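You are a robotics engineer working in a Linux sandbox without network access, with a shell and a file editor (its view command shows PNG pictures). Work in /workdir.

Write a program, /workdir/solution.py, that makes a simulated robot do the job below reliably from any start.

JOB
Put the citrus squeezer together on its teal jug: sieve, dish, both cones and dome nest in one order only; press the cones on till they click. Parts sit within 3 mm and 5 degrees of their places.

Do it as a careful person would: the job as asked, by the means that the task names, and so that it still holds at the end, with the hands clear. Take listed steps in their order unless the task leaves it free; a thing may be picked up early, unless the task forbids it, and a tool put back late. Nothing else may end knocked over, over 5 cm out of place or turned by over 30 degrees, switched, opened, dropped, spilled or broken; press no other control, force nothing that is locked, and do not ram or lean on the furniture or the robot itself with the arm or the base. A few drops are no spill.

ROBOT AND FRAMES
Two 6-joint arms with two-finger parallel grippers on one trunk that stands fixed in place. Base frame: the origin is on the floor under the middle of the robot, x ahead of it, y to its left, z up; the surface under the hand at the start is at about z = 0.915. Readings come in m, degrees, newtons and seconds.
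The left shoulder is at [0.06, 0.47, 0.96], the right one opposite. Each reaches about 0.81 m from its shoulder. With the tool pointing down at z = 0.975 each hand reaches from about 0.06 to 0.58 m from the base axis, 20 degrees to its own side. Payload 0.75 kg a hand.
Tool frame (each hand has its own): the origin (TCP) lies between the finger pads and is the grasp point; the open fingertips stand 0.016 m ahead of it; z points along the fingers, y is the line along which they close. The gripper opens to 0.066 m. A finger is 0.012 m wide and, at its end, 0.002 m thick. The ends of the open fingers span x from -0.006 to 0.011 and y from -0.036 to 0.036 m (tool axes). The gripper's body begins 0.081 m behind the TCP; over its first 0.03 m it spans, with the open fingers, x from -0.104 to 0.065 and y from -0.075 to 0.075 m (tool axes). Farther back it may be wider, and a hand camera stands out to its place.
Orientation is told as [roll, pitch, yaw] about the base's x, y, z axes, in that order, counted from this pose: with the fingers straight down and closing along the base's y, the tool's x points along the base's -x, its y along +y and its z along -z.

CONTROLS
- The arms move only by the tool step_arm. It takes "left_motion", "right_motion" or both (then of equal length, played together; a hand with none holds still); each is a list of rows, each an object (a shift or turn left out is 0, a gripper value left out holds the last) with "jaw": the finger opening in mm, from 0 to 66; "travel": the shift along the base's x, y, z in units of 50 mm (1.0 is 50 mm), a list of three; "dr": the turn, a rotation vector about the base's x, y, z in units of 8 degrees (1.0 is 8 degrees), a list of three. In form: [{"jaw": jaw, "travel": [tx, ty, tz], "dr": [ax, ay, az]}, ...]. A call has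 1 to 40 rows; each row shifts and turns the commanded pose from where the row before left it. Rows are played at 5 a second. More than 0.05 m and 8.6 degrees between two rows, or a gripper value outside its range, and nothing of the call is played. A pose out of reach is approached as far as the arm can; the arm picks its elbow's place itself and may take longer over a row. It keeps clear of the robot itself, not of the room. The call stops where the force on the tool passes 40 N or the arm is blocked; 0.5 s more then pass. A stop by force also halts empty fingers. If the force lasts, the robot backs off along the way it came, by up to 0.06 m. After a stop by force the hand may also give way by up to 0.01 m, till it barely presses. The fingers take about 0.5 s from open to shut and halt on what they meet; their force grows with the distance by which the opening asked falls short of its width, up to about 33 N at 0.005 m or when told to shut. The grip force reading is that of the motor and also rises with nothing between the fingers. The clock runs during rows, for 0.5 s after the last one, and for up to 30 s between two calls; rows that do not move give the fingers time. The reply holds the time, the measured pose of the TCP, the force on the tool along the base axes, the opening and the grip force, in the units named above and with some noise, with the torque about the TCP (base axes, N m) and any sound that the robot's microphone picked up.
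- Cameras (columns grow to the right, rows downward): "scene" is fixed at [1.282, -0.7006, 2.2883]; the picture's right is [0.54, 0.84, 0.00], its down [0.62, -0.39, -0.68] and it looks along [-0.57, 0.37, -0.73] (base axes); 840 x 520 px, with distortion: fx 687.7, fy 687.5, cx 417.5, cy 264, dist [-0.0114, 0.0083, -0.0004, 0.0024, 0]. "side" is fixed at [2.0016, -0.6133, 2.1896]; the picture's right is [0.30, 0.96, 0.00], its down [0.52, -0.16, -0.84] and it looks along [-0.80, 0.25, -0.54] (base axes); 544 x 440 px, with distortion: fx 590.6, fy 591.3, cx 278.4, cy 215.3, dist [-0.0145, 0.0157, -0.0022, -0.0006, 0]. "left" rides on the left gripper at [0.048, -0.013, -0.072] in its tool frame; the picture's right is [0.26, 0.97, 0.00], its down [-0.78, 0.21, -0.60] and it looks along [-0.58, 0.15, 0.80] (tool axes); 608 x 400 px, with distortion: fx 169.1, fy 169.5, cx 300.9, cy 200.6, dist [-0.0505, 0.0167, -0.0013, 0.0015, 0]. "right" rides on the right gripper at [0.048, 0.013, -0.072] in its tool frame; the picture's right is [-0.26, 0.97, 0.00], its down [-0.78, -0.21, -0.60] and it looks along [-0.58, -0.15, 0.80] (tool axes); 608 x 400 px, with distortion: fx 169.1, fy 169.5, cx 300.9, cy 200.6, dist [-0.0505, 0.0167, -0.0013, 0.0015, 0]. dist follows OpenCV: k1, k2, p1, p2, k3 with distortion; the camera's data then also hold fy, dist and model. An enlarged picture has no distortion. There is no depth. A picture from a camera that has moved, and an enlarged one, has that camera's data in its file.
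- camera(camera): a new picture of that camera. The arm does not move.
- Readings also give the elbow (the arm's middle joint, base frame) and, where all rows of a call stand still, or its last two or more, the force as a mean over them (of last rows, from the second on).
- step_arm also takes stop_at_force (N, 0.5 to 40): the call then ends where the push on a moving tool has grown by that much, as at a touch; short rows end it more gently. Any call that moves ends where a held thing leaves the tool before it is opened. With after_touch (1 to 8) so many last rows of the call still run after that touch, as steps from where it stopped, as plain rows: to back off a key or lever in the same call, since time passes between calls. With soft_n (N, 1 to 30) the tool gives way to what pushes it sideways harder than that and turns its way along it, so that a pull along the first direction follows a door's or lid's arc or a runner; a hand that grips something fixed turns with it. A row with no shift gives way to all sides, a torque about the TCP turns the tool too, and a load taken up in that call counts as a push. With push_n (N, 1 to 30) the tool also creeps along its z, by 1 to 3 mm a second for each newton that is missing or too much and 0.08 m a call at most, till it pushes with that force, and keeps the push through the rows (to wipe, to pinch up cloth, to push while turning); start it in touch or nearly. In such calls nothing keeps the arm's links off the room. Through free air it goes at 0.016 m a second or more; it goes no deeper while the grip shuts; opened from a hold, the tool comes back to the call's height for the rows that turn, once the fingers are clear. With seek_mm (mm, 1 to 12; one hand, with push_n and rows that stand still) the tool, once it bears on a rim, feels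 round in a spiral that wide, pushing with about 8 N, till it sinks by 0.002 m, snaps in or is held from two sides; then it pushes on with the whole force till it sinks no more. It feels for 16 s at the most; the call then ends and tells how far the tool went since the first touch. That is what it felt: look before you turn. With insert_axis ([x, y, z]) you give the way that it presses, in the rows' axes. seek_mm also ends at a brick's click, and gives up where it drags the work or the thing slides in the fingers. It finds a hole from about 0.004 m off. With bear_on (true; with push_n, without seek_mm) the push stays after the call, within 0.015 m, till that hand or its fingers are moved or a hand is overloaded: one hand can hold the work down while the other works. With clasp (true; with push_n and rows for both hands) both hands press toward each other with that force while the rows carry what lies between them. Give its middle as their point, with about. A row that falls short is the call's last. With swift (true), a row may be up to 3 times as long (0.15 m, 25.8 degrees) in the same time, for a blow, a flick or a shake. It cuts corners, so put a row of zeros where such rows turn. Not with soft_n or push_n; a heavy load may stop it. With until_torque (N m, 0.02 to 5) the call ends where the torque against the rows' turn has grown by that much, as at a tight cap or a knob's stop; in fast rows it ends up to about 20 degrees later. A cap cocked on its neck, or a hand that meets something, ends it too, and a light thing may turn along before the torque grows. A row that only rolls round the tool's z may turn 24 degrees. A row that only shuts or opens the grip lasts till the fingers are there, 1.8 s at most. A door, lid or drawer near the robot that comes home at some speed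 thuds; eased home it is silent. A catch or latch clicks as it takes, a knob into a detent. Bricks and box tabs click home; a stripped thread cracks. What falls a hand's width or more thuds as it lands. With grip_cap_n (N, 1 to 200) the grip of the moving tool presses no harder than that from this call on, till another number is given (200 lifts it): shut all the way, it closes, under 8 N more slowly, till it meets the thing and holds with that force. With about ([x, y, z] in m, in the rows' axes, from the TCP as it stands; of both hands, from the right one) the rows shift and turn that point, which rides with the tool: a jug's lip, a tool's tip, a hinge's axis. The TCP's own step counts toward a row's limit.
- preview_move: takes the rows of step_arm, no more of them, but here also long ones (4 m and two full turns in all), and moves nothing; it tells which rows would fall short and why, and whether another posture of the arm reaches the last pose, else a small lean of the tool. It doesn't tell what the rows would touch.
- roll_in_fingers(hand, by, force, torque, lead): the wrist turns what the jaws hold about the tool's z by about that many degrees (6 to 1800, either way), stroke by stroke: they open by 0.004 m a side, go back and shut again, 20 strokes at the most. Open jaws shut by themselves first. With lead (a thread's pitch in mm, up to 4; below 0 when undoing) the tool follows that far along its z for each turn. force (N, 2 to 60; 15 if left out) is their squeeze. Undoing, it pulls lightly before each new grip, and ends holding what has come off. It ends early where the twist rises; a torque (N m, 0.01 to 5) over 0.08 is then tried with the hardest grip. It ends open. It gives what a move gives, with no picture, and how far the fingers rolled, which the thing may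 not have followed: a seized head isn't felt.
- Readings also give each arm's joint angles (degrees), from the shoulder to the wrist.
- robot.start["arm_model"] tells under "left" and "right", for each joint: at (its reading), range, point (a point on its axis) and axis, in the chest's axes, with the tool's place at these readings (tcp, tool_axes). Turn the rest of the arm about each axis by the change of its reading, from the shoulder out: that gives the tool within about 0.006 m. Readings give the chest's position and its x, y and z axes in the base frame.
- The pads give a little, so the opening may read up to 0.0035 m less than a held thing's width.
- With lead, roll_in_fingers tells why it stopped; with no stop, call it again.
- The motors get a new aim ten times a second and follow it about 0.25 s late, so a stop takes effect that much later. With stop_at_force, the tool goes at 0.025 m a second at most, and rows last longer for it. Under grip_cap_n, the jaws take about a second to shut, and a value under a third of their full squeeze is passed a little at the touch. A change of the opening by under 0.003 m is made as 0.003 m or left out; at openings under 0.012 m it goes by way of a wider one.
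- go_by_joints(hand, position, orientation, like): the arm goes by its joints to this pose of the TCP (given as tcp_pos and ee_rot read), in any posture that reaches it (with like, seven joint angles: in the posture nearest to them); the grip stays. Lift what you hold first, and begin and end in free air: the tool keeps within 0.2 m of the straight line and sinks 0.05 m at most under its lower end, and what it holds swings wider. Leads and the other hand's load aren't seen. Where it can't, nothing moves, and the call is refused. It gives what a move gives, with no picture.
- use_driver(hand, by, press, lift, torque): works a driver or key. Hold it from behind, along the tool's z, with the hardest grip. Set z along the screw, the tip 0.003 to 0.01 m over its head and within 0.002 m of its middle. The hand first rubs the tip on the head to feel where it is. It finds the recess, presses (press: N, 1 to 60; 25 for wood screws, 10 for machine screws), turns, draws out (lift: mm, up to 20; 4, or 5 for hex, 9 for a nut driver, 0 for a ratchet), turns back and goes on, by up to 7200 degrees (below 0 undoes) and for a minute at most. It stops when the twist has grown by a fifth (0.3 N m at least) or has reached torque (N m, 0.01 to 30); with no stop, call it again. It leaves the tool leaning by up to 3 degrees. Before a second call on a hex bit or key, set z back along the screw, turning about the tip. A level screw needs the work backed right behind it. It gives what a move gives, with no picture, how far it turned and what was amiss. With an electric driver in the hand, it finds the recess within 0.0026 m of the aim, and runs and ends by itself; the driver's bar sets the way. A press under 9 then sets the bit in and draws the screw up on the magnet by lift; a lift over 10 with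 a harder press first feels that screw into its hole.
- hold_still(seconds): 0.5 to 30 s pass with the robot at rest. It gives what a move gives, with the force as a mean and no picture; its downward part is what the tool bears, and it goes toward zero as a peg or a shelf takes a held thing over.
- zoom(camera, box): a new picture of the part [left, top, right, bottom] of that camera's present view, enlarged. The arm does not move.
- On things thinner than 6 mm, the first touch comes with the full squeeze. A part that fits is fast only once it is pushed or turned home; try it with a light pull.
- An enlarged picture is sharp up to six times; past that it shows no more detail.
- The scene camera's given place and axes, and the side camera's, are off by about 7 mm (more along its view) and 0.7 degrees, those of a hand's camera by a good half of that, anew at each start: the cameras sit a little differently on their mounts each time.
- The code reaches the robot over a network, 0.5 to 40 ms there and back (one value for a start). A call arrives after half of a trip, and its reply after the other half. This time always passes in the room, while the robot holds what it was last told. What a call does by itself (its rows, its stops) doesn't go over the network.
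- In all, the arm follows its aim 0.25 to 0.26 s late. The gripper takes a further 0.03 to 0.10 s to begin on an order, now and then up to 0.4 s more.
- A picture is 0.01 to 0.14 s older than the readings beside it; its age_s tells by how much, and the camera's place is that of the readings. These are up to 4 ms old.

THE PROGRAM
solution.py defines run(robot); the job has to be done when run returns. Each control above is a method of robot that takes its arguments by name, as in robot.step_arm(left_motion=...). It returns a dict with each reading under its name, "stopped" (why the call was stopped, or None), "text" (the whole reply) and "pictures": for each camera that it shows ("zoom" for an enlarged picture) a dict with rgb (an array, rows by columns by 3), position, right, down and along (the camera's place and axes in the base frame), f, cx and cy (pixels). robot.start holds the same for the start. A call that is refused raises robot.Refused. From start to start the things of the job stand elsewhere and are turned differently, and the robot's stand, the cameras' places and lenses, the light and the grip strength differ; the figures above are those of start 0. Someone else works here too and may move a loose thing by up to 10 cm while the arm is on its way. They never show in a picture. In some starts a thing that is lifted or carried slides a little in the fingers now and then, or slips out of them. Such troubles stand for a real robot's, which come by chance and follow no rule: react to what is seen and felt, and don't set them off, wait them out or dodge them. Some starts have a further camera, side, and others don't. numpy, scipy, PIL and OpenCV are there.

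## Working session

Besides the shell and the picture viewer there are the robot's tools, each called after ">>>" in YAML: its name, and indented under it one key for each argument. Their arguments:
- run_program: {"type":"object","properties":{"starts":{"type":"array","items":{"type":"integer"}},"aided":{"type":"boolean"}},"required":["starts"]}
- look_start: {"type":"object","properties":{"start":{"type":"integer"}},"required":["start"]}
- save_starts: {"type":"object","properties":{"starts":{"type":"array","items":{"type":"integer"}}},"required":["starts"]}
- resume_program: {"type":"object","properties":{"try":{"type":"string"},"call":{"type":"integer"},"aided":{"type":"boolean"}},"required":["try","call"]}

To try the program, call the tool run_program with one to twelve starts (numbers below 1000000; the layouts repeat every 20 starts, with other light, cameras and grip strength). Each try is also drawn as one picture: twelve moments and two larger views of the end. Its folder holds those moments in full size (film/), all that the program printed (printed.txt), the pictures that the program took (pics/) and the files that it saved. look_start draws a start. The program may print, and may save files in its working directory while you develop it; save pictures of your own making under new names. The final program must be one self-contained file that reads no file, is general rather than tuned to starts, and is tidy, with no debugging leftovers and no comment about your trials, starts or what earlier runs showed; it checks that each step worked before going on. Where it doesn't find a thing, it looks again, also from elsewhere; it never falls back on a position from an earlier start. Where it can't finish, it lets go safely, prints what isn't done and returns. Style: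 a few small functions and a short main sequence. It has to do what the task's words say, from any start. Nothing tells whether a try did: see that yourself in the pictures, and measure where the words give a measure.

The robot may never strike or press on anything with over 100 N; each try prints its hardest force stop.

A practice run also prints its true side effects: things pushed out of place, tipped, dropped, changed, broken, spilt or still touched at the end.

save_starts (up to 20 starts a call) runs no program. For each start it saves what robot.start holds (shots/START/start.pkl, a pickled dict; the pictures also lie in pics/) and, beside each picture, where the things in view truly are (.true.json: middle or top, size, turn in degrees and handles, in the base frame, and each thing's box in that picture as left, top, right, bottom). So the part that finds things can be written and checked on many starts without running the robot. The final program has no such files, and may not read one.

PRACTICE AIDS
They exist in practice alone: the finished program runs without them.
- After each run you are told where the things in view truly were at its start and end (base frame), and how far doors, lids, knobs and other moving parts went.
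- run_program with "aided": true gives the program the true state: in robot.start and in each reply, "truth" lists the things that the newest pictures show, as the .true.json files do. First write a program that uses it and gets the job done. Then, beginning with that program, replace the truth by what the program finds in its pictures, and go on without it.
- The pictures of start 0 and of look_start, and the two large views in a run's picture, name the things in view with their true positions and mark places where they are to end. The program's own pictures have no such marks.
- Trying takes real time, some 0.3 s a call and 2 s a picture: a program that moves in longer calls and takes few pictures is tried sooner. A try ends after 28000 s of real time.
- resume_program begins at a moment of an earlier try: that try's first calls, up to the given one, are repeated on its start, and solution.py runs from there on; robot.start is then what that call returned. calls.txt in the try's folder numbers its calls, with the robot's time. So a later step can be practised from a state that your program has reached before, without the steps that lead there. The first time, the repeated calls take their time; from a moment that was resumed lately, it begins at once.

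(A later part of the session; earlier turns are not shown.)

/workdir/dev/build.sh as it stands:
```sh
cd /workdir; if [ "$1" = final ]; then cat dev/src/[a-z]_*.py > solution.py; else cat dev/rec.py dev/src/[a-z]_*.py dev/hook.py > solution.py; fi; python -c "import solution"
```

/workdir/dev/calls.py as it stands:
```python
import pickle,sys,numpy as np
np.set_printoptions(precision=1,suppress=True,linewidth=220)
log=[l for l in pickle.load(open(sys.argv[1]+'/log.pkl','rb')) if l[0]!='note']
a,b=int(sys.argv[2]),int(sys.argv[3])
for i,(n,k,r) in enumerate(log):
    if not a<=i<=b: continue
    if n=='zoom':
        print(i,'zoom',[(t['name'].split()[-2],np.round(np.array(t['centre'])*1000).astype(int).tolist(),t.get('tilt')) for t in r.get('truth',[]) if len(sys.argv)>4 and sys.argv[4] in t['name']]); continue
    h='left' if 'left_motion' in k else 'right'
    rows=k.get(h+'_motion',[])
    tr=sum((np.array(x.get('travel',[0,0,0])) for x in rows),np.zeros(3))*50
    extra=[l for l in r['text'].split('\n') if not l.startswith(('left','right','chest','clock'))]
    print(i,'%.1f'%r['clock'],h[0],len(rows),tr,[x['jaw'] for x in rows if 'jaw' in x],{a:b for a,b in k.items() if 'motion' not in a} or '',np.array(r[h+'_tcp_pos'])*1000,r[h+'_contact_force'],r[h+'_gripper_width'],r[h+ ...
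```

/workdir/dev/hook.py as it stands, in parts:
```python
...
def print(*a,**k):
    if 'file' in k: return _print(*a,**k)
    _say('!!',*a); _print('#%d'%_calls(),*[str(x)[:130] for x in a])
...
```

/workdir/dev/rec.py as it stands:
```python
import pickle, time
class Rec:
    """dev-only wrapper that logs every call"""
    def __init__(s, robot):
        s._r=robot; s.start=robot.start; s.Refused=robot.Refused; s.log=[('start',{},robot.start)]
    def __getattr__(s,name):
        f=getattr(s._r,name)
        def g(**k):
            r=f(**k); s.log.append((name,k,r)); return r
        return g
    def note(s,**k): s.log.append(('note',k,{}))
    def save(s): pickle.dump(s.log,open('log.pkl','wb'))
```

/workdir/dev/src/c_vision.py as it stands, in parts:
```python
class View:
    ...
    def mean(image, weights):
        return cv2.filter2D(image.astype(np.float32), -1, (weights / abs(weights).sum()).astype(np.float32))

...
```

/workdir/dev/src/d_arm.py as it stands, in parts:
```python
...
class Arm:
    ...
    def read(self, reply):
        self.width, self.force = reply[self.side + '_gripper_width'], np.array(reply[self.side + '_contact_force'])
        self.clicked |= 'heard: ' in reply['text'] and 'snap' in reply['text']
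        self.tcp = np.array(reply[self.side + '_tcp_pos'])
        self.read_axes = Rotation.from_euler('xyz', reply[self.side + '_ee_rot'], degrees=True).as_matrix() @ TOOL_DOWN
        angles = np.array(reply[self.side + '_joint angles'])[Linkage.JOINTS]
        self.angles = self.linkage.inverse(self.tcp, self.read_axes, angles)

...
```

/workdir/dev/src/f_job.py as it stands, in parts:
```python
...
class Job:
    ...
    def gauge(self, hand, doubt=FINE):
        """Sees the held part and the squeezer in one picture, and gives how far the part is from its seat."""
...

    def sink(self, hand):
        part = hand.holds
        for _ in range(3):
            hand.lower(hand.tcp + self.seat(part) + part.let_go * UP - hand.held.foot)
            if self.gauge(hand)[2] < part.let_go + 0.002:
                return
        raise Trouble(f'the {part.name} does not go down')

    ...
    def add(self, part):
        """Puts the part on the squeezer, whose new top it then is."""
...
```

>>> run_program:
  starts: [41,52,55,45]
  aided: true

```text
start 41: the program ran to its end; ended at 560 s after 612 calls; force stops 0; side effects: none; picture: runs/024_start41/film.png
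truly, at the start (base frame, m): teal squeezer jug middle [0.491, -0.036, 0.938], turned -13.0 degrees; white pulp sieve middle [0.41, -0.317, 0.925], turned 63.0 degrees; orange pip dish middle [0.354, 0.038, 0.929], turned -120.0 degrees; clear dome middle [0.503, -0.151, 0.946], turned -1.0 degrees; green lime cone middle [0.412, -0.149, 0.932], turned 36.0 degrees; yellow lemon cone middle [0.41, 0.212, 0.94], turned 120.0 degrees; juicer reamer middle [0.667, 0.023, 0.978], turned -100.0 degrees; lemon middle [0.671, -0.169, 0.98], turned -48.0 degrees; juicer bowl middle [0.666, 0.023, 0.938], turned -100.0 degrees
truly, at the end (base frame, m): teal squeezer jug middle [0.491, -0.035, 0.938], turned -12.0 degrees; white pulp sieve middle [0.491, -0.034, 0.964], turned 81.0 degrees; orange pip dish middle [0.491, -0.034, 0.982], turned -136.0 degrees; clear dome middle [0.491, -0.034, 1.013], turned 9.0 degrees; green lime cone middle [0.491, -0.034, 0.991], turned 33.0 degrees; yellow lemon cone middle [0.491, -0.034, 0.999], turned 118.0 degrees; lemon flesh middle [0.633, -0.598, 0.958], slid to 0.0 (shut 0.0, open 0.02); measuring cup middle [0.661, 0.528, 0.958], turned 68.0 degrees; lemon half middle [0.633, -0.598, 0.94], turned -90.0 degrees
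truly, parts that move: lemon flesh slides from 0 (shut) to 20 (open) mm: 0 at the start, 0 to 0 on the way, 0 at the end
#54 FAULT alarm sieve
#54 With the sieve: false alarm.
#167 FAULT alarm dish
#167 With the dish: false alarm.
#272 FAULT drop lime cone
#274 With the lime cone: the lime cone is not in the fingers.
#277 DROPPED lime cone [ 409.5 -149.1   57.3] [0.409, -0.152, 0.932] 0
#393 FAULT drop lemon cone
#395 With the lemon cone: the lemon cone is not in the fingers.
#398 DROPPED lemon cone [408.3 224.1  54.4] [0.431, 0.204, 0.94] 0
#519 FAULT alarm dome
#519 With the dome: false alarm.

start 52: the program ran to its end; ended at 532 s after 524 calls; force stops 0; side effects: none; picture: runs/024_start52/film.png
truly, at the start (base frame, m): teal squeezer jug middle [0.332, 0.098, 0.938], turned 108.0 degrees; white pulp sieve middle [0.494, -0.152, 0.925], turned 83.0 degrees; orange pip dish middle [0.441, -0.003, 0.929], turned 52.0 degrees; clear dome middle [0.494, 0.211, 0.946], turned -100.0 degrees; green lime cone middle [0.415, -0.148, 0.932], turned -147.0 degrees; yellow lemon cone middle [0.424, 0.313, 0.94], turned 77.0 degrees; juicer reamer middle [0.667, 0.173, 0.978], turned -100.0 degrees; juicer bowl middle [0.666, 0.173, 0.938], turned -100.0 degrees; lemon middle [0.671, -0.02, 0.98], turned -48.0 degrees; lemon middle [0.678, -0.077, 0.955], turned -73.0 degrees
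truly, at the end (base frame, m): teal squeezer jug middle [0.332, 0.098, 0.938], turned 108.0 degrees; white pulp sieve middle [0.332, 0.098, 0.964], turned 138.0 degrees; orange pip dish middle [0.332, 0.098, 0.982], turned 68.0 degrees; clear dome middle [0.494, 0.211, 0.946], turned -100.0 degrees; green lime cone middle [0.406, -0.182, 0.929], turned 147.0 degrees; yellow lemon cone middle [0.424, 0.313, 0.94], turned 77.0 degrees; lemon flesh middle [0.633, -0.448, 0.958], slid to 0.0 (shut 0.0, open 0.02); lemon half middle [0.633, -0.448, 0.94], turned -90.0 degrees; shot glass middle [0.66, 0.471, 0.953], turned -70.0 degrees; lemon plate middle [0.65, -0.495, 0.925], turned -90.0 degrees; shot glass middle [0.665, 0.4, 0.953], turned -70.0 degrees
truly, parts that move: lemon flesh slides from 0 (shut) to 20 (open) mm: 0 at the start, 0 to 0 on the way, 0 at the end
#51 FAULT alarm sieve
#51 With the sieve: false alarm.
#94 slide sieve [-3.   1.5  0.6] 2 deg
#152 FAULT alarm dish
#152 With the dish: false alarm.
#268 FAULT drop lime cone
#270 With the lime cone: the lime cone is not in the fingers.
#273 DROPPED lime cone [ 412.2 -153.    52.3] [0.406, -0.182, 0.929] 105
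#323 With the lime cone: the lime cone was not found.
#373 With the lime cone: the lime cone was not found.
#424 With the lime cone: the lime cone was not found.
#474 With the lime cone: the lime cone was not found.
#523 With the lime cone: the lime cone was not found.
#523 Stopped: the lime cone could not be put on. Not on the jug: lime cone, lemon cone, dome

start 55: the program ran to its end; ended at 847 s after 875 calls; force stops 0; side effects: none; picture: runs/024_start55/film.png
truly, at the start (base frame, m): teal squeezer jug middle [0.426, -0.188, 0.938], turned -172.0 degrees; white pulp sieve middle [0.314, -0.171, 0.925], turned 47.0 degrees; orange pip dish middle [0.418, 0.185, 0.929], turned -92.0 degrees; clear dome middle [0.427, 0.004, 0.946], turned 120.0 degrees; green lime cone middle [0.301, 0.176, 0.932], turned 122.0 degrees; yellow lemon cone middle [0.392, 0.311, 0.94], turned 118.0 degrees; juicer reamer middle [0.667, 0.123, 0.978], turned -100.0 degrees; lemon middle [0.671, -0.07, 0.98], turned -48.0 degrees; juicer bowl middle [0.666, 0.123, 0.938], turned -100.0 degrees; lemon middle [0.678, -0.127, 0.955], turned -73.0 degrees
truly, at the end (base frame, m): teal squeezer jug middle [0.43, -0.185, 0.938], turned -170.0 degrees; white pulp sieve middle [0.431, -0.185, 0.964], turned 29.0 degrees; orange pip dish middle [0.431, -0.186, 0.982], turned -98.0 degrees; clear dome middle [0.43, -0.186, 1.013], turned 107.0 degrees; green lime cone middle [0.431, -0.186, 0.991], turned 109.0 degrees; yellow lemon cone middle [0.431, -0.186, 0.999], turned 148.0 degrees; lemon flesh middle [0.633, -0.498, 0.958], slid to 0.0 (shut 0.0, open 0.02); lemon half middle [0.633, -0.498, 0.94], turned -90.0 degrees; shot glass middle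 [0.66, 0.421, 0.953], turned -70.0 degrees; lemon plate middle [0.65, -0.545, 0.925], turned -90.0 degrees; measuring cup middle [0.661, 0.628, 0.958], turned 68.0 degrees; shot glass middle [0.665, 0.35, 0.953], turned -70.0 degrees
truly, parts that move: lemon flesh slides from 0 (shut) to 20 (open) mm: 0 at the start, 0 to 0 on the way, 0 at the end
#58 FAULT alarm sieve
#58 With the sieve: false alarm.
#241 FAULT alarm dish
#241 With the dish: false alarm.
#361 FAULT drop lime cone
#363 With the lime cone: the lime cone is not in the fingers.
#366 DROPPED lime cone [298.1 173.   53. ] [0.304, 0.18, 0.932] 0
#446 With the lime cone: the lime cone does not go down.
#588 FAULT drop lemon cone
#590 With the lemon cone: the lemon cone is not in the fingers.
#593 DROPPED lemon cone [390.3 315.9  60.6] [0.413, 0.301, 0.94] 0
#766 FAULT alarm dome
#766 With the dome: false alarm.

start 45: the program ran to its end; ended at 538 s after 482 calls; force stops 0; side effects: none; picture: runs/024_start45/film.png
truly, at the start (base frame, m): teal squeezer jug middle [0.333, -0.158, 0.938], turned -19.0 degrees; white pulp sieve middle [0.458, -0.11, 0.925], turned 114.0 degrees; orange pip dish middle [0.486, 0.1, 0.929], turned -47.0 degrees; clear dome middle [0.337, -0.024, 0.946], turned -101.0 degrees; green lime cone middle [0.455, 0.211, 0.932], turned -177.0 degrees; yellow lemon cone middle [0.384, 0.08, 0.94], turned -115.0 degrees; lemon middle [0.671, -0.119, 0.98], turned -48.0 degrees
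truly, at the end (base frame, m): teal squeezer jug middle [0.333, -0.158, 0.938], turned -19.0 degrees; white pulp sieve middle [0.333, -0.158, 0.964], turned 135.0 degrees; orange pip dish middle [0.333, -0.157, 0.982], turned -138.0 degrees; clear dome middle [0.337, -0.024, 0.946], turned -101.0 degrees; green lime cone middle [0.406, 0.27, 0.929], turned -131.0 degrees; yellow lemon cone middle [0.384, 0.08, 0.94], turned -115.0 degrees; lemon flesh middle [0.633, -0.548, 0.958], slid to 0.0 (shut 0.0, open 0.02); lemon half middle [0.633, -0.548, 0.94], turned -90.0 degrees; measuring cup middle [0.661, 0.578, 0.958], turned 68.0 degrees; shot glass middle [0.66, 0.371, 0.953], turned -70.0 degrees; lemon plate middle [0.65, -0.595, 0.925], turned -90.0 degrees
truly, parts that move: lemon flesh slides from 0 (shut) to 20 (open) mm: 0 at the start, 0 to 0 on the way, 0 at the end
#44 FAULT alarm sieve
#44 With the sieve: false alarm.
#84 With the sieve: lost sight of the sieve.
#241 FAULT alarm dish
#241 With the dish: false alarm.
#353 FAULT drop lime cone
#355 With the lime cone: the lime cone is not in the fingers.
#358 DROPPED lime cone [454.1 211.6  47.9] [0.406, 0.27, 0.929] 105
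#381 With the lime cone: the lime cone is not where it was.
#404 With the lime cone: the lime cone is not where it was.
#427 With the lime cone: the lime cone is not where it was.
#457 With the lime cone: the lime cone was not found.
#481 With the lime cone: the lime cone is not where it was.
#481 Stopped: the lime cone could not be put on. Not on the jug: lime cone, lemon cone, dome
```

```bash
cd /workdir; grep -v '^\[' runs/024_start55/fits.txt | sed -n '/DROPPED lime/,/pick lemon/p' | cut -c1-150; python dev/calls.py runs/024_start55 418 447 "lime" | cut -c1-130
```

```text
#366 !! DROPPED lime cone [298.1 173.   53. ] [0.304, 0.18, 0.932] 0
#377 pick lime cone right (np.float64(76.14188559440889), 40, 1)
#401  picked 0.0293 [ 7.2 -0.3 20.1] [45.4  1. ]
#409   gauge lime cone [-34.  -28.2  94.3] axes [-0.8 -0.5] [ 0.1 -0.4] true [-35. -27.  95.] [2, 0] [9.6 5.2 4.6]
#412   gauge lime cone [ 1.3  1.  41.3] axes [ 0.1 -0.5] [ 0.  -0.4] true [ 1.  1. 42.] [1, 0] [-4.  -2.6 -6.7]
#419   gauge lime cone [-0.1 -0.8 25.1] axes [0.7 0.7] [ 0.  -0.5] true [ 0.  0. 26.] [1, 0] [ 2.3  1.9 -1.3]
#424   gauge lime cone [-0.5 -0.4 18.2] axes [-0.8 -0.3] [-0.  -0.5] true [-1.  0. 19.] [2, 0] [6.6 7.1 2.2]
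#434   gauge lime cone [-0.1  0.3  6.1] axes [-3.5 -3.9] [-0.7 -1. ] true [-1. -1.  7.] [3, 1] [-1.6 -2.3 -5.4]
#440   gauge lime cone [0.6 0.3 7.4] axes [-2.7 -3.5] [-0.4 -1.5] true [-1.  0.  7.] [3, 1] [-1.6 -1.9 -5.4]
#446   gauge lime cone [ 0.6 -0.3  8.3] axes [-1.6 -2.7] [-0.2 -2.5] true [-1. -1.  9.] [3, 2] [-2.7 -3.8 -5.7]
#446 !! With the lime cone: the lime cone does not go down.
#490 pick lime cone right (np.float64(56.12194120496655), 20, 1)
#515  picked 0.0285 [ 5.  -0.2 22.4] [20.7  1. ]
#524   gauge lime cone [-18.2 -11.5 107. ] axes [-0.1 -0.5] [ 0.1 -0.2] true [-19. -11. 108.] [1, 0] [11.1  8.7  5.6]
#526   gauge lime cone [-1.6  0.3 42.4] axes [-0.2  0.1] [-0.  -0.3] true [-2.  0. 43.] [1, 0] [1.9 1.2 4.7]
#534   gauge lime cone [-0.  -0.2 24.4] axes [-0.6 -0.1] [-0.1 -0.3] true [-1.  0. 25.] [1, 0] [-5.4 -3.5 -2.9]
#540   gauge lime cone [ 0.1  0.1 18.5] axes [-1.1 -0.5] [-0.  -0.3] true [ 0.  0. 19.] [1, 0] [5.  4.2 4.9]
#548   gauge lime cone [ 0.8 -0.1  2.7] axes [-2.1 -1.5] [-0.1 -0.4] true [0. 0. 3.] [2, 0] [6.6 4.3 3.9]
#559   press True w 0.0277 F [1, 8, 9, 11, 12, 14, 18, 0] |F|max 19 moved [-0.8  0.1 -2.6]
#561 pick lemon cone left (np.float64(63.31183579096894), 35, 1)
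418 412.1 r 1 [-0.9  3.1  1.3] []  [ 421.6 -190.  1019.6] [2.3, 1.9, -1.3] 0.0293 28.8 
419 zoom [('lime', [429, -187, 1017], 1)]
420 413.3 r 1 [-0.6 -0.7 -4.3] []  [ 422.1 -188.5 1019.6] [8.3, 4.1, 2.0] 0.0293 29.4 
421 414.0 r 1 [ 0.  -1.2 -2.1] []  [ 421.4 -189.  1018. ] [6.9, 6.7, 2.1] 0.0293 28.9 
422 414.8 r 1 [-0.  -0.1 -2.1] []  [ 421.1 -188.  1015.4] [6.5, 5.5, 2.2] 0.0293 28.7 
423 415.5 r 1 [ 0.3 -0.9 -2.1] []  [ 420.6 -189.  1012.4] [6.6, 7.1, 2.2] 0.0293 29.7 
424 zoom [('lime', [428, -186, 1010], 2)]
425 416.6 r 1 [-0.7  1.5 -2.1] []  [ 420.6 -188.8 1010.3] [7.8, 6.3, 2.4] 0.0293 28.7 
426 417.4 r 1 [ 0.4 -0.1 -2.1] []  [ 420.4 -188.5 1007.5] [8.4, 6.2, 1.6] 0.0293 29.2 
427 418.1 r 1 [ 0.   0.4 -2.1] []  [ 420.4 -188.4 1005.1] [8.8, 5.4, 1.3] 0.0293 29.2 
428 419.1 r 1 [-0.   0.3 -2.1] []  [ 420.9 -188.1 1004.6] [7.8, 5.9, 2.1] 0.0293 28.8 
429 419.8 r 1 [-0.6  0.2 -2.1] []  [ 421.  -187.9 1004.2] [7.8, 6.8, 3.9] 0.0293 28.7 
430 420.6 r 1 [  0.4  -0.4 -10.6] []  [ 420.9 -187.9 1004.1] [4.7, 3.4, 8.7] 0.0293 29.1 
431 421.3 r 1 [ 0.1 -0.6 -2.1] []  [ 420.8 -187.7 1003.8] [2.0, 4.1, 7.3] 0.0293 29.2 
432 422.0 r 1 [ 0.2 -0.8 -2.1] []  [ 420.8 -187.8 1003.7] [2.9, 4.6, 10.4] 0.0293 29.2 
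433 423.0 r 2 [-0.1  1.6 16.9] []  [ 418.2 -190.2 1000. ] [-1.6, -2.3, -5.4] 0.0293 28.8 
434 zoom [('lime', [426, -188, 998], 3)]
435 424.1 r 1 [-1.3  1.3 -2.1] []  [ 419.8 -187.6 1003.4] [7.8, 4.5, 2.8] 0.0293 28.7 
436 424.8 r 1 [-1.7 -3.9  5.4] []  [ 418.2 -188.1 1004.2] [8.5, 8.1, -1.2] 0.0293 28.8 
437 425.9 r 1 [  0.7  -1.5 -10. ] []  [ 417.6 -190.4 1001.5] [3.3, 2.5, -0.6] 0.0293 29.2 
438 426.6 r 1 [ 3.3  2.1 -5.7] []  [ 418.8 -190.  1000.4] [-9.4, -5.8, -0.7] 0.0293 28.9 
439 427.6 r 2 [-1.   2.1 12.4] []  [ 419.2 -191.  1001.3] [-1.6, -1.9, -5.4] 0.0293 28.6 
440 zoom [('lime', [427, -188, 999], 3)]
441 428.7 r 1 [-2.   1.6 -2.1] []  [ 419.5 -188.3 1004.1] [4.2, 3.5, 1.4] 0.0293 29.2 
442 429.5 r 1 [-0.7 -4.6  5.4] []  [ 419.2 -190.3 1006. ] [9.6, 6.2, -1.5] 0.0293 28.8 
443 430.3 r 1 [  0.6   0.1 -18. ] []  [ 419.2 -190.8 1003.2] [0.3, 1.6, 5.6] 0.0293 28.6 
444 431.0 r 1 [-1.1  0.2 -2.1] []  [ 418.5 -191.4 1000.9] [0.9, 2.4, 4.4] 0.0293 28.9 
445 432.0 r 2 [ 3.2  2.8 16.9] []  [ 420.  -191.9 1002.7] [-2.7, -3.8, -5.7] 0.0293 29.6 
446 zoom [('lime', [428, -189, 1001], 3)]
447 433.5 r 3 [ 2.4 -4.5 68.7] []  [ 424.2 -193.3 1061.7] [1.7, 0.0, -8.5] 0.0293 29.0 
```

```bash
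cd /workdir; python - <<'E'
def sub(f,a,b):
    s=open(f).read(); assert s.count(a)==1,(f,a,s.count(a)); open(f,'w').write(s.replace(a,b))
J='dev/src/f_job.py'
sub(J,"if self.gauge(hand)[2] < part.let_go + 0.002:","if self.gauge(hand)[2] < part.entry / 2:")
sub(J,"""    def sink(self, hand):
""","""    def sink(self, hand):
        \"\"\"Lowers the held part toward its seat, and at least so far that it slides there when let go.\"\"\"
""")
E
sh dev/build.sh; rm -rf runs/00* runs/01[0-7]*; df -h /workdir | tail -1
```

```text
/dev/vda        252G  9.2G   72G  12% /
```

>>> run_program:
  starts: [57,58,59,60,61,62,63,64,65,66,67,68]
  aided: true

```text
start 57: the program ran to its end; ended at 306 s after 329 calls; force stops 0; side effects: none; picture: runs/025_start57/film.png
truly, at the start (base frame, m): teal squeezer jug middle [0.432, 0.09, 0.938], turned -110.0 degrees; white pulp sieve middle [0.483, -0.077, 0.925], turned -105.0 degrees; orange pip dish middle [0.329, 0.036, 0.929], turned -180.0 degrees; clear dome middle [0.393, -0.268, 0.946], turned 116.0 degrees; green lime cone middle [0.441, -0.153, 0.932], turned -97.0 degrees; yellow lemon cone middle [0.354, 0.218, 0.94], turned -116.0 degrees; juicer reamer middle [0.667, 0.073, 0.978], turned -100.0 degrees; shot glass middle [0.665, 0.3, 0.953], turned -70.0 degrees; juicer bowl middle [0.666, 0.073, 0.938], turned -100.0 degrees; lemon middle [0.671, -0.12, 0.98], turned -48.0 degrees; shot glass middle [0.66, 0.371, 0.953], turned -70.0 degrees; lemon middle [0.678, -0.177, 0.955], turned -73.0 degrees
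truly, at the end (base frame, m): teal squeezer jug middle [0.432, 0.089, 0.938], turned -111.0 degrees; white pulp sieve middle [0.432, 0.09, 0.964], turned -66.0 degrees; orange pip dish middle [0.431, 0.09, 0.982], turned -166.0 degrees; clear dome middle [0.43, 0.091, 1.013], turned 140.0 degrees; green lime cone middle [0.431, 0.09, 0.991], turned -28.0 degrees; yellow lemon cone middle [0.431, 0.09, 0.999], turned -121.0 degrees; lemon flesh middle [0.633, -0.548, 0.958], slid to 0.0 (shut 0.0, open 0.02); lemon half middle [0.633, -0.548, 0.94], turned -90.0 degrees; measuring cup middle [0.661, 0.578, 0.958], turned 68.0 degrees; shot glass middle [0.66, 0.371, 0.953], turned -70.0 degrees; lemon plate middle [0.65, -0.595, 0.925], turned -90.0 degrees
truly, parts that move: lemon flesh slides from 0 (shut) to 20 (open) mm: 0 at the start, 0 to 0 on the way, 0 at the end
#44 slide sieve [-2.7 -2.2  0.8] 1 deg

start 58: the program ran to its end; ended at 302 s after 320 calls; force stops 0; side effects: none; picture: runs/025_start58/film.png
truly, at the start (base frame, m): teal squeezer jug middle [0.43, -0.075, 0.938], turned 79.0 degrees; white pulp sieve middle [0.375, -0.213, 0.925], turned 66.0 degrees; orange pip dish middle [0.471, 0.133, 0.929], turned -75.0 degrees; clear dome middle [0.316, 0.133, 0.946], turned 156.0 degrees; green lime cone middle [0.486, -0.248, 0.932], turned 56.0 degrees; yellow lemon cone middle [0.494, 0.017, 0.94], turned -115.0 degrees; lemon middle [0.671, -0.12, 0.98], turned -48.0 degrees; lemon middle [0.678, -0.177, 0.955], turned -73.0 degrees; lemon bowl middle [0.682, -0.176, 0.957], turned -77.0 degrees; lemon middle [0.695, -0.23, 0.978], turned -80.0 degrees; measuring cup middle [0.661, 0.578, 0.958], turned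 68.0 degrees
truly, at the end (base frame, m): teal squeezer jug middle [0.43, -0.075, 0.938], turned 79.0 degrees; white pulp sieve middle [0.429, -0.076, 0.964], turned 72.0 degrees; orange pip dish middle [0.43, -0.076, 0.982], turned -63.0 degrees; clear dome middle [0.429, -0.075, 1.013], turned 135.0 degrees; green lime cone middle [0.43, -0.076, 0.991], turned 76.0 degrees; yellow lemon cone middle [0.43, -0.076, 0.999], turned -106.0 degrees; lemon flesh middle [0.633, -0.548, 0.958], slid to 0.0 (shut 0.0, open 0.02); lemon half middle [0.633, -0.548, 0.94], turned -90.0 degrees; measuring cup middle [0.661, 0.578, 0.958], turned 68.0 degrees; shot glass middle [0.66, 0.371, 0.953], turned -70.0 degrees; lemon plate middle [0.65, -0.595, 0.925], turned -90.0 degrees
truly, parts that move: lemon flesh slides from 0 (shut) to 20 (open) mm: 0 at the start, 0 to 0 on the way, 0 at the end

start 59: the program ran to its end; ended at 355 s after 362 calls; force stops 0; side effects: none; picture: runs/025_start59/film.png
truly, at the start (base frame, m): teal squeezer jug middle [0.409, -0.028, 0.938], turned 122.0 degrees; white pulp sieve middle [0.435, -0.166, 0.925], turned -94.0 degrees; orange pip dish middle [0.51, 0.052, 0.929], turned 86.0 degrees; clear dome middle [0.304, -0.028, 0.946], turned -78.0 degrees; green lime cone middle [0.496, -0.288, 0.932], turned -16.0 degrees; yellow lemon cone middle [0.419, 0.14, 0.94], turned 71.0 degrees; lemon middle [0.671, -0.119, 0.98], turned -48.0 degrees; lemon middle [0.678, -0.177, 0.955], turned -73.0 degrees; juicer reamer middle [0.667, 0.073, 0.978], turned -100.0 degrees; lemon bowl middle [0.682, -0.176, 0.957], turned -77.0 degrees; lemon middle [0.695, -0.23, 0.978], turned -80.0 degrees;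 juicer bowl middle [0.666, 0.073, 0.938], turned -100.0 degrees
truly, at the end (base frame, m): teal squeezer jug middle [0.409, -0.028, 0.938], turned 122.0 degrees; white pulp sieve middle [0.409, -0.027, 0.964], turned -83.0 degrees; orange pip dish middle [0.41, -0.027, 0.982], turned 74.0 degrees; clear dome middle [0.409, -0.027, 1.013], turned -85.0 degrees; green lime cone middle [0.41, -0.027, 0.991], turned 15.0 degrees; yellow lemon cone middle [0.41, -0.027, 0.999], turned 60.0 degrees; lemon flesh middle [0.633, -0.548, 0.958], slid to 0.0 (shut 0.0, open 0.02); lemon half middle [0.633, -0.548, 0.94], turned -90.0 degrees; measuring cup middle [0.661, 0.578, 0.958], turned 68.0 degrees; shot glass middle [0.66, 0.371, 0.953], turned -70.0 degrees; lemon plate middle [0.65, -0.595, 0.925], turned -90.0 degrees
truly, parts that move: lemon flesh slides from 0 (shut) to 20 (open) mm: 0 at the start, 0 to 0 on the way, 0 at the end
#154 With the lime cone: lost sight of the lime cone.
#195 slide lime cone [ 0.6  0.2 -0.2] 5 deg

start 60: the program ran to its end; ended at 380 s after 414 calls; force stops 0; side effects: none; picture: runs/025_start60/film.png
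truly, at the start (base frame, m): teal squeezer jug middle [0.466, 0.243, 0.938], turned 10.0 degrees; white pulp sieve middle [0.451, -0.158, 0.925], turned 75.0 degrees; orange pip dish middle [0.514, -0.042, 0.929], turned 104.0 degrees; clear dome middle [0.393, 0.076, 0.946], turned 57.0 degrees; green lime cone middle [0.503, 0.082, 0.932], turned 105.0 degrees; yellow lemon cone middle [0.378, 0.239, 0.94], turned -88.0 degrees; lemon flesh middle [0.683, -0.498, 0.958], slid to 0.0 (shut 0.0, open 0.02); lemon half middle [0.683, -0.498, 0.94], turned -90.0 degrees
truly, at the end (base frame, m): teal squeezer jug middle [0.465, 0.244, 0.938], turned 10.0 degrees; white pulp sieve middle [0.466, 0.244, 0.964], turned 120.0 degrees; orange pip dish middle [0.466, 0.243, 0.982], turned 107.0 degrees; clear dome middle [0.466, 0.243, 1.013], turned 79.0 degrees; green lime cone middle [0.466, 0.243, 0.991], turned 167.0 degrees; yellow lemon cone middle [0.466, 0.243, 0.999], turned -74.0 degrees; lemon flesh middle [0.683, -0.498, 0.958], slid to 0.0 (shut 0.0, open 0.02); lemon half middle [0.683, -0.498, 0.94], turned -90.0 degrees
truly, parts that move: lemon flesh slides from 0 (shut) to 20 (open) mm: 0 at the start, 0 to 0 on the way, 0 at the end
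#48 slide sieve [ 0.   0.7 -1. ] 4 deg
#100 slide sieve [-2.4 -0.1 -7.1] 12 deg
#106 slide sieve [2.3 1.9 6.2] 12 deg

start 61: the program ran to its end; ended at 312 s after 369 calls; force stops 0; side effects: none; picture: runs/025_start61/film.png
truly, at the start (base frame, m): teal squeezer jug middle [0.491, -0.036, 0.938], turned -13.0 degrees; white pulp sieve middle [0.41, -0.318, 0.925], turned 63.0 degrees; orange pip dish middle [0.354, 0.038, 0.929], turned -120.0 degrees; clear dome middle [0.503, -0.151, 0.946], turned -1.0 degrees; green lime cone middle [0.412, -0.149, 0.932], turned 36.0 degrees; yellow lemon cone middle [0.41, 0.212, 0.94], turned 120.0 degrees; juicer reamer middle [0.667, 0.023, 0.978], turned -100.0 degrees; lemon middle [0.671, -0.17, 0.98], turned -48.0 degrees; juicer bowl middle [0.666, 0.023, 0.938], turned -100.0 degrees
truly, at the end (base frame, m): teal squeezer jug middle [0.492, -0.036, 0.938], turned -16.0 degrees; white pulp sieve middle [0.492, -0.036, 0.964], turned 77.0 degrees; orange pip dish middle [0.492, -0.037, 0.982], turned -139.0 degrees; clear dome middle [0.492, -0.037, 1.013], turned 8.0 degrees; green lime cone middle [0.492, -0.037, 0.991], turned 34.0 degrees; yellow lemon cone middle [0.492, -0.037, 0.999], turned 103.0 degrees; lemon flesh middle [0.633, -0.598, 0.958], slid to 0.0 (shut 0.0, open 0.02); lemon half middle [0.633, -0.598, 0.94], turned -90.0 degrees; measuring cup middle [0.661, 0.528, 0.958], turned 68.0 degrees
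truly, parts that move: lemon flesh slides from 0 (shut) to 20 (open) mm: 0 at the start, 0 to 0 on the way, 0 at the end

start 62: the program ran to its end; ended at 313 s after 347 calls; force stops 0; side effects: none; picture: runs/025_start62/film.png
truly, at the start (base frame, m): teal squeezer jug middle [0.453, -0.054, 0.938], turned -167.0 degrees; white pulp sieve middle [0.489, -0.246, 0.925], turned -71.0 degrees; orange pip dish middle [0.506, 0.124, 0.929], turned 106.0 degrees; clear dome middle [0.385, -0.193, 0.946], turned 97.0 degrees; green lime cone middle [0.343, -0.09, 0.932], turned 151.0 degrees; yellow lemon cone middle [0.379, 0.111, 0.94], turned -67.0 degrees; lemon middle [0.671, -0.17, 0.98], turned -48.0 degrees; lemon middle [0.678, -0.227, 0.955], turned -73.0 degrees; lemon bowl middle [0.682, -0.226, 0.957], turned -77.0 degrees; lemon middle [0.695, -0.28, 0.978], turned -80.0 degrees; juicer reamer middle [0.667, 0.023, 0.978], turned -100.0 degrees
truly, at the end (base frame, m): teal squeezer jug middle [0.454, -0.054, 0.938], turned -167.0 degrees; white pulp sieve middle [0.454, -0.054, 0.964], turned -50.0 degrees; orange pip dish middle [0.454, -0.055, 0.982], turned 111.0 degrees; clear dome middle [0.453, -0.055, 1.013], turned 104.0 degrees; green lime cone middle [0.454, -0.055, 0.991], turned -151.0 degrees; yellow lemon cone middle [0.454, -0.055, 0.999], turned -87.0 degrees; lemon flesh middle [0.633, -0.598, 0.958], slid to 0.0 (shut 0.0, open 0.02); lemon half middle [0.633, -0.598, 0.94], turned -90.0 degrees; measuring cup middle [0.661, 0.528, 0.958], turned 68.0 degrees
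truly, parts that move: lemon flesh slides from 0 (shut) to 20 (open) mm: 0 at the start, 0 to 0 on the way, 0 at the end
#232 slide lemon cone [-1.3  0.4 -8.8] 6 deg

start 63: the program ran to its end; ended at 347 s after 367 calls; force stops 0; side effects: none; picture: runs/025_start63/film.png
truly, at the start (base frame, m): teal squeezer jug middle [0.39, -0.21, 0.938], turned 22.0 degrees; white pulp sieve middle [0.36, -0.396, 0.925], turned 149.0 degrees; orange pip dish middle [0.532, 0.017, 0.929], turned 150.0 degrees; clear dome middle [0.381, -0.1, 0.946], turned 174.0 degrees; green lime cone middle [0.425, -0.018, 0.932], turned 1.0 degrees; yellow lemon cone middle [0.514, -0.169, 0.94], turned 113.0 degrees; lemon middle [0.671, -0.319, 0.98], turned -48.0 degrees; shot glass middle [0.665, 0.1, 0.953], turned -70.0 degrees; lemon middle [0.678, -0.377, 0.955], turned -73.0 degrees; lemon bowl middle [0.682, -0.376, 0.957], turned -77.0 degrees; shot glass middle [0.66, 0.171, 0.953], turned -70.0 degrees; juicer reamer middle [0.667, -0.127, 0.978], turned -100.0 degrees; lemon middle [0.695, -0.43, 0.978], turned -80.0 degrees
truly, at the end (base frame, m): teal squeezer jug middle [0.39, -0.209, 0.938], turned 21.0 degrees; white pulp sieve middle [0.39, -0.208, 0.964], turned 169.0 degrees; orange pip dish middle [0.39, -0.208, 0.982], turned 128.0 degrees; clear dome middle [0.389, -0.207, 1.013], turned -137.0 degrees; green lime cone middle [0.39, -0.208, 0.991], turned -10.0 degrees; yellow lemon cone middle [0.39, -0.208, 0.999], turned 84.0 degrees; measuring cup middle [0.661, 0.378, 0.958], turned 68.0 degrees; lemon middle [0.695, -0.43, 0.978], turned -80.0 degrees; lemon middle [0.671, -0.319, 0.98], turned -48.0 degrees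; lemon middle [0.678, -0.377, 0.955], turned -73.0 degrees; lemon bowl middle [0.682, -0.376, 0.957], turned -77.0 degrees
#179 slide lime cone [-0.1 -0.7  1.5] 6 deg
#230 With the lemon cone: lost sight of the lemon cone.

start 64: the program ran to its end; ended at 403 s after 428 calls; force stops 0; side effects: none; picture: runs/025_start64/film.png
truly, at the start (base frame, m): teal squeezer jug middle [0.451, -0.214, 0.938], turned -117.0 degrees; white pulp sieve middle [0.519, -0.049, 0.925], turned -62.0 degrees; orange pip dish middle [0.407, 0.192, 0.929], turned 1.0 degrees; clear dome middle [0.511, 0.242, 0.946], turned 50.0 degrees; green lime cone middle [0.407, -0.105, 0.932], turned -16.0 degrees; yellow lemon cone middle [0.414, -0.03, 0.94], turned 141.0 degrees
truly, at the end (base frame, m): teal squeezer jug middle [0.452, -0.214, 0.938], turned -116.0 degrees; white pulp sieve middle [0.453, -0.214, 0.964], turned -54.0 degrees; orange pip dish middle [0.454, -0.214, 0.982], turned -42.0 degrees; clear dome middle [0.454, -0.214, 1.013], turned -6.0 degrees; green lime cone middle [0.454, -0.214, 0.991], turned -14.0 degrees; yellow lemon cone middle [0.454, -0.214, 0.999], turned 123.0 degrees; lemon flesh middle [0.683, -0.498, 0.958], slid to 0.0 (shut 0.0, open 0.02); lemon half middle [0.683, -0.498, 0.94], turned -90.0 degrees
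truly, parts that move: lemon flesh slides from 0 (shut) to 20 (open) mm: 0 at the start, 0 to 0 on the way, 0 at the end

start 65: the program ran to its end; ended at 485 s after 482 calls; force stops 0; side effects: none; picture: runs/025_start65/film.png
truly, at the start (base frame, m): teal squeezer jug middle [0.333, -0.158, 0.938], turned -19.0 degrees; white pulp sieve middle [0.458, -0.11, 0.925], turned 114.0 degrees; orange pip dish middle [0.486, 0.1, 0.929], turned -47.0 degrees; clear dome middle [0.337, -0.024, 0.946], turned -101.0 degrees; green lime cone middle [0.455, 0.211, 0.932], turned -177.0 degrees; yellow lemon cone middle [0.384, 0.08, 0.94], turned -115.0 degrees; lemon middle [0.671, -0.119, 0.98], turned -48.0 degrees; measuring cup middle [0.661, 0.578, 0.958], turned 68.0 degrees; lemon middle [0.678, -0.177, 0.955], turned -73.0 degrees
truly, at the end (base frame, m): teal squeezer jug middle [0.333, -0.157, 0.938], turned -20.0 degrees; white pulp sieve middle [0.333, -0.157, 0.964], turned 121.0 degrees; orange pip dish middle [0.333, -0.156, 0.982], turned -103.0 degrees; clear dome middle [0.333, -0.156, 1.013], turned -65.0 degrees; green lime cone middle [0.333, -0.156, 0.991], turned 99.0 degrees; yellow lemon cone middle [0.333, -0.156, 0.999], turned -111.0 degrees; lemon flesh middle [0.633, -0.548, 0.958], slid to 0.0 (shut 0.0, open 0.02); lemon half middle [0.633, -0.548, 0.94], turned -90.0 degrees; measuring cup middle [0.661, 0.578, 0.958], turned 68.0 degrees; shot glass middle [0.66, 0.371, 0.953], turned -70.0 degrees; lemon plate middle [0.65, -0.595, 0.925], turned -90.0 degrees
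truly, parts that move: lemon flesh slides from 0 (shut) to 20 (open) mm: 0 at the start, 0 to 0 on the way, 0 at the end
#29 With the sieve: lost sight of the sieve.
#67 slide sieve [-1.7 -2.5  0.4] 0 deg

start 66: the program ran to its end; ended at 381 s after 400 calls; force stops 0; side effects: none; picture: runs/025_start66/film.png
truly, at the start (base frame, m): teal squeezer jug middle [0.399, -0.181, 0.938], turned -56.0 degrees; white pulp sieve middle [0.515, -0.066, 0.925], turned -154.0 degrees; orange pip dish middle [0.491, 0.172, 0.929], turned -3.0 degrees; clear dome middle [0.383, 0.06, 0.946], turned -151.0 degrees; green lime cone middle [0.503, 0.019, 0.932], turned -79.0 degrees; yellow lemon cone middle [0.497, 0.284, 0.94], turned -8.0 degrees
truly, at the end (base frame, m): teal squeezer jug middle [0.401, -0.179, 0.938], turned -54.0 degrees; white pulp sieve middle [0.4, -0.178, 0.964], turned -173.0 degrees; orange pip dish middle [0.4, -0.178, 0.982], turned -6.0 degrees; clear dome middle [0.399, -0.178, 1.013], turned -169.0 degrees; green lime cone middle [0.4, -0.178, 0.991], turned -104.0 degrees; yellow lemon cone middle [0.4, -0.178, 0.999], turned 13.0 degrees; lemon flesh middle [0.683, -0.498, 0.958], slid to 0.0 (shut 0.0, open 0.02); lemon half middle [0.683, -0.498, 0.94], turned -90.0 degrees
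truly, parts that move: lemon flesh slides from 0 (shut) to 20 (open) mm: 0 at the start, 0 to 0 on the way, 0 at the end

start 67: the program ran to its end; ended at 375 s after 398 calls; force stops 0; side effects: none; picture: runs/025_start67/film.png
truly, at the start (base frame, m): teal squeezer jug middle [0.358, 0.189, 0.938], turned 153.0 degrees; white pulp sieve middle [0.369, -0.078, 0.925], turned -18.0 degrees; orange pip dish middle [0.571, 0.224, 0.929], turned -65.0 degrees; clear dome middle [0.4, 0.054, 0.946], turned -28.0 degrees; green lime cone middle [0.487, 0.109, 0.932], turned 164.0 degrees; yellow lemon cone middle [0.482, -0.058, 0.94], turned 113.0 degrees; lemon flesh middle [0.683, -0.498, 0.958], slid to 0.0 (shut 0.0, open 0.02); lemon half middle [0.683, -0.498, 0.94], turned -90.0 degrees
truly, at the end (base frame, m): teal squeezer jug middle [0.359, 0.188, 0.938], turned 152.0 degrees; white pulp sieve middle [0.36, 0.188, 0.964], turned -10.0 degrees; orange pip dish middle [0.36, 0.187, 0.982], turned -85.0 degrees; clear dome middle [0.36, 0.187, 1.013], turned -65.0 degrees; green lime cone middle [0.36, 0.187, 0.991], turned -161.0 degrees; yellow lemon cone middle [0.36, 0.187, 0.999], turned 87.0 degrees; lemon flesh middle [0.683, -0.498, 0.958], slid to 0.0 (shut 0.0, open 0.02); lemon half middle [0.683, -0.498, 0.94], turned -90.0 degrees
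truly, parts that move: lemon flesh slides from 0 (shut) to 20 (open) mm: 0 at the start, 0 to 0 on the way, 0 at the end
#28 With the sieve: lost sight of the sieve.
#63 slide sieve [-2.   1.8  1.6] 2 deg

start 68: the program ran to its end; ended at 344 s after 384 calls; force stops 0; side effects: none; picture: runs/025_start68/film.png
truly, at the start (base frame, m): teal squeezer jug middle [0.486, -0.069, 0.938], turned 107.0 degrees; white pulp sieve middle [0.448, -0.249, 0.925], turned -74.0 degrees; orange pip dish middle [0.456, 0.083, 0.929], turned -43.0 degrees; clear dome middle [0.342, -0.051, 0.946], turned -140.0 degrees; green lime cone middle [0.31, -0.171, 0.932], turned -72.0 degrees; yellow lemon cone middle [0.361, 0.12, 0.94], turned 115.0 degrees; lemon middle [0.671, -0.12, 0.98], turned -48.0 degrees; lemon middle [0.678, -0.177, 0.955], turned -73.0 degrees; lemon bowl middle [0.682, -0.176, 0.957], turned -77.0 degrees; lemon middle [0.695, -0.23, 0.978], turned -80.0 degrees; juicer reamer middle [0.667, 0.073, 0.978], turned -100.0 degrees
truly, at the end (base frame, m): teal squeezer jug middle [0.487, -0.069, 0.938], turned 107.0 degrees; white pulp sieve middle [0.486, -0.069, 0.964], turned -64.0 degrees; orange pip dish middle [0.486, -0.07, 0.982], turned -58.0 degrees; clear dome middle [0.485, -0.07, 1.013], turned -153.0 degrees; green lime cone middle [0.486, -0.07, 0.991], turned -81.0 degrees; yellow lemon cone middle [0.486, -0.07, 0.999], turned 122.0 degrees; lemon flesh middle [0.633, -0.548, 0.958], slid to 0.0 (shut 0.0, open 0.02); lemon half middle [0.633, -0.548, 0.94], turned -90.0 degrees; measuring cup middle [0.661, 0.578, 0.958], turned 68.0 degrees; shot glass middle [0.66, 0.371, 0.953], turned -70.0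 degrees; lemon plate middle [0.65, -0.595, 0.925], turned -90.0 degrees
truly, parts that move: lemon flesh slides from 0 (shut) to 20 (open) mm: 0 at the start, 0 to 0 on the way, 0 at the end
#154 slide dish [1.3 2.  3.7] 1 deg
```

```bash
cd /workdir; cat > dev/offs.py <<'E'
import pickle,glob,sys,numpy as np
np.set_printoptions(precision=1,suppress=True,linewidth=200)
N={'teal squeezer jug':'jug','white pulp sieve':'sieve','orange pip dish':'dish','clear dome':'dome','green lime cone':'lime','yellow lemon cone':'lemon'}
rows=[];mid=[]
for run in sorted(sum((glob.glob('runs/'+p) for p in sys.argv[1:]),[])):
    Z=[{N[t['name']]:np.array(t['centre'])*1000 for t in r.get('truth',[]) if t['name'] in N} for n,k,r in pickle.load(open(run+'/log.pkl','rb')) if n=='zoom']
    t=Z[-1]
    if len(t)<6 or t['dome'][2]<1000: continue
    P=[('sieve','jug'),('dish','sieve'),('dome','dish'),('dish','jug'),('dome','jug'),('lemon','dish')]
    d=[(t[a]-t[b])[:2] for a,b in P]; rows.append(d)
    s=[z for z in Z if all(k in z for k in('jug','sieve','dish','lime')) and abs(z['dish'][2]-982)<1 and z['lime'][2]<940]
    if s: mid.append([(s[-1][a]-s[-1][b])[:2] for a,b in (P[0],P[1],P[3])])
    if np.linalg.norm(d[4])>2.1 or np.linalg.norm(d[3])>2.1: print(run,*d)
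rows=np.array(rows); r=np.linalg.norm(rows,axis=2); print(len(r))
for i,p in enumerate(P): print(p,'mean',rows[:,i].mean(0),'rms (less rounding) %.2f'%np.sqrt(max(0,(r[:,i]**2).mean()-1/3)),'max %.1f'%r[:,i].max())
m=np.linalg.norm(mid,axis=2); print('before the cones',np.sqrt((m**2).mean(0)-1/3).round(2),m.max(0))
E
python dev/offs.py '01[89]_*' '02[0-5]_*'; ls shots | head -3; python - <<'E'
import json
for t in json.load(open('/workdir/start0/pics/000_scene.true.json'))[:3] if True else []: print(t)
E
```

```text
runs/019_start1 [-1. -1.] [-1.  0.] [0. 0.] [-2. -1.] [-2. -1.] [0. 0.]
runs/019_start10 [0. 0.] [-1.  1.] [0. 1.] [-1.  1.] [-1.  2.] [0. 0.]
runs/019_start11 [-1. -1.] [0. 0.] [ 0. -1.] [-1. -1.] [-1. -2.] [0. 0.]
runs/019_start4 [0. 1.] [1. 1.] [0. 0.] [1. 2.] [1. 2.] [0. 0.]
runs/020_start43 [-1.  0.] [-1.  0.] [0. 1.] [-2.  0.] [-2.  1.] [0. 0.]
runs/022_start17 [-1.  0.] [ 0. -1.] [-1.  0.] [-1. -1.] [-2. -1.] [0. 0.]
runs/022_start56 [-1. -1.] [-1.  0.] [0. 0.] [-2. -1.] [-2. -1.] [0. 0.]
runs/025_start57 [0. 1.] [-1.  0.] [-1.  1.] [-1.  1.] [-2.  2.] [0. 0.]
runs/025_start63 [0. 1.] [0. 0.] [-1.  1.] [0. 1.] [-1.  2.] [0. 0.]
runs/025_start66 [-1.  1.] [0. 0.] [-1.  0.] [-1.  1.] [-2.  1.] [0. 0.]
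runs/025_start68 [-1.  0.] [ 0. -1.] [-1.  0.] [-1. -1.] [-2. -1.] [0. 0.]
58
('sieve', 'jug') mean [-0.2  0. ] rms (less rounding) 0.69 max 1.4
('dish', 'sieve') mean [-0.  0.] rms (less rounding) 0.65 max 1.4
('dome', 'dish') mean [-0.3  0.1] rms (less rounding) 0.55 max 1.4
('dish', 'jug') mean [-0.2  0. ] rms (less rounding) 1.14 max 2.2
('dome', 'jug') mean [-0.4  0.1] rms (less rounding) 1.37 max 2.8
('lemon', 'dish') mean [0. 0.] rms (less rounding) 0.00 max 0.0
before the cones [0.6 0.6 1. ] [1.4 1.4 2.2]
0
1
10Traceback (most recent call last):
  File "<stdin>", line 2, in <module>
FileNotFoundError: [Errno 2] No such file or directory: '/workdir/start0/pics/000_scene.true.json'
```

```bash
cd /workdir; python - <<'E'
import pickle,glob,numpy as np,collections
N={'teal squeezer jug':'jug','white pulp sieve':'sieve','orange pip dish':'dish','clear dome':'dome'}
Zs={'sieve':964,'dish':982,'dome':1013}
S=collections.defaultdict(set)
for run in sorted(glob.glob('runs/0*')):
    for n,k,r in pickle.load(open(run+'/log.pkl','rb')):
        if n!='zoom': continue
        t={N[t['name']]:np.round(np.array(t['centre'])*1000).astype(int) for t in r.get('truth',[]) if t['name'] in N}
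        for a,b in (('sieve','jug'),('dish','sieve'),('dome','dish')):
            if a in t and b in t and abs(t[a][2]-Zs[a])<=2 and np.abs(t[a]-t[b])[:2].max()<5: S[a].add((run,*t[a][:2],*t[b][:2]))
for a,s in S.items():
    print(a,collections.Counter(tuple(sorted((int(abs(x[1]-x[3])),int(abs(x[2]-x[4]))))) for x in s))
E
```

```text
sieve Counter({(0, 1): 121, (0, 0): 75, (1, 1): 44, (1, 2): 2, (1, 3): 1})
dish Counter({(0, 1): 147, (0, 0): 99, (1, 1): 65, (0, 2): 1})
dome Counter({(0, 1): 38, (0, 0): 32, (1, 1): 9, (0, 2): 2})
```

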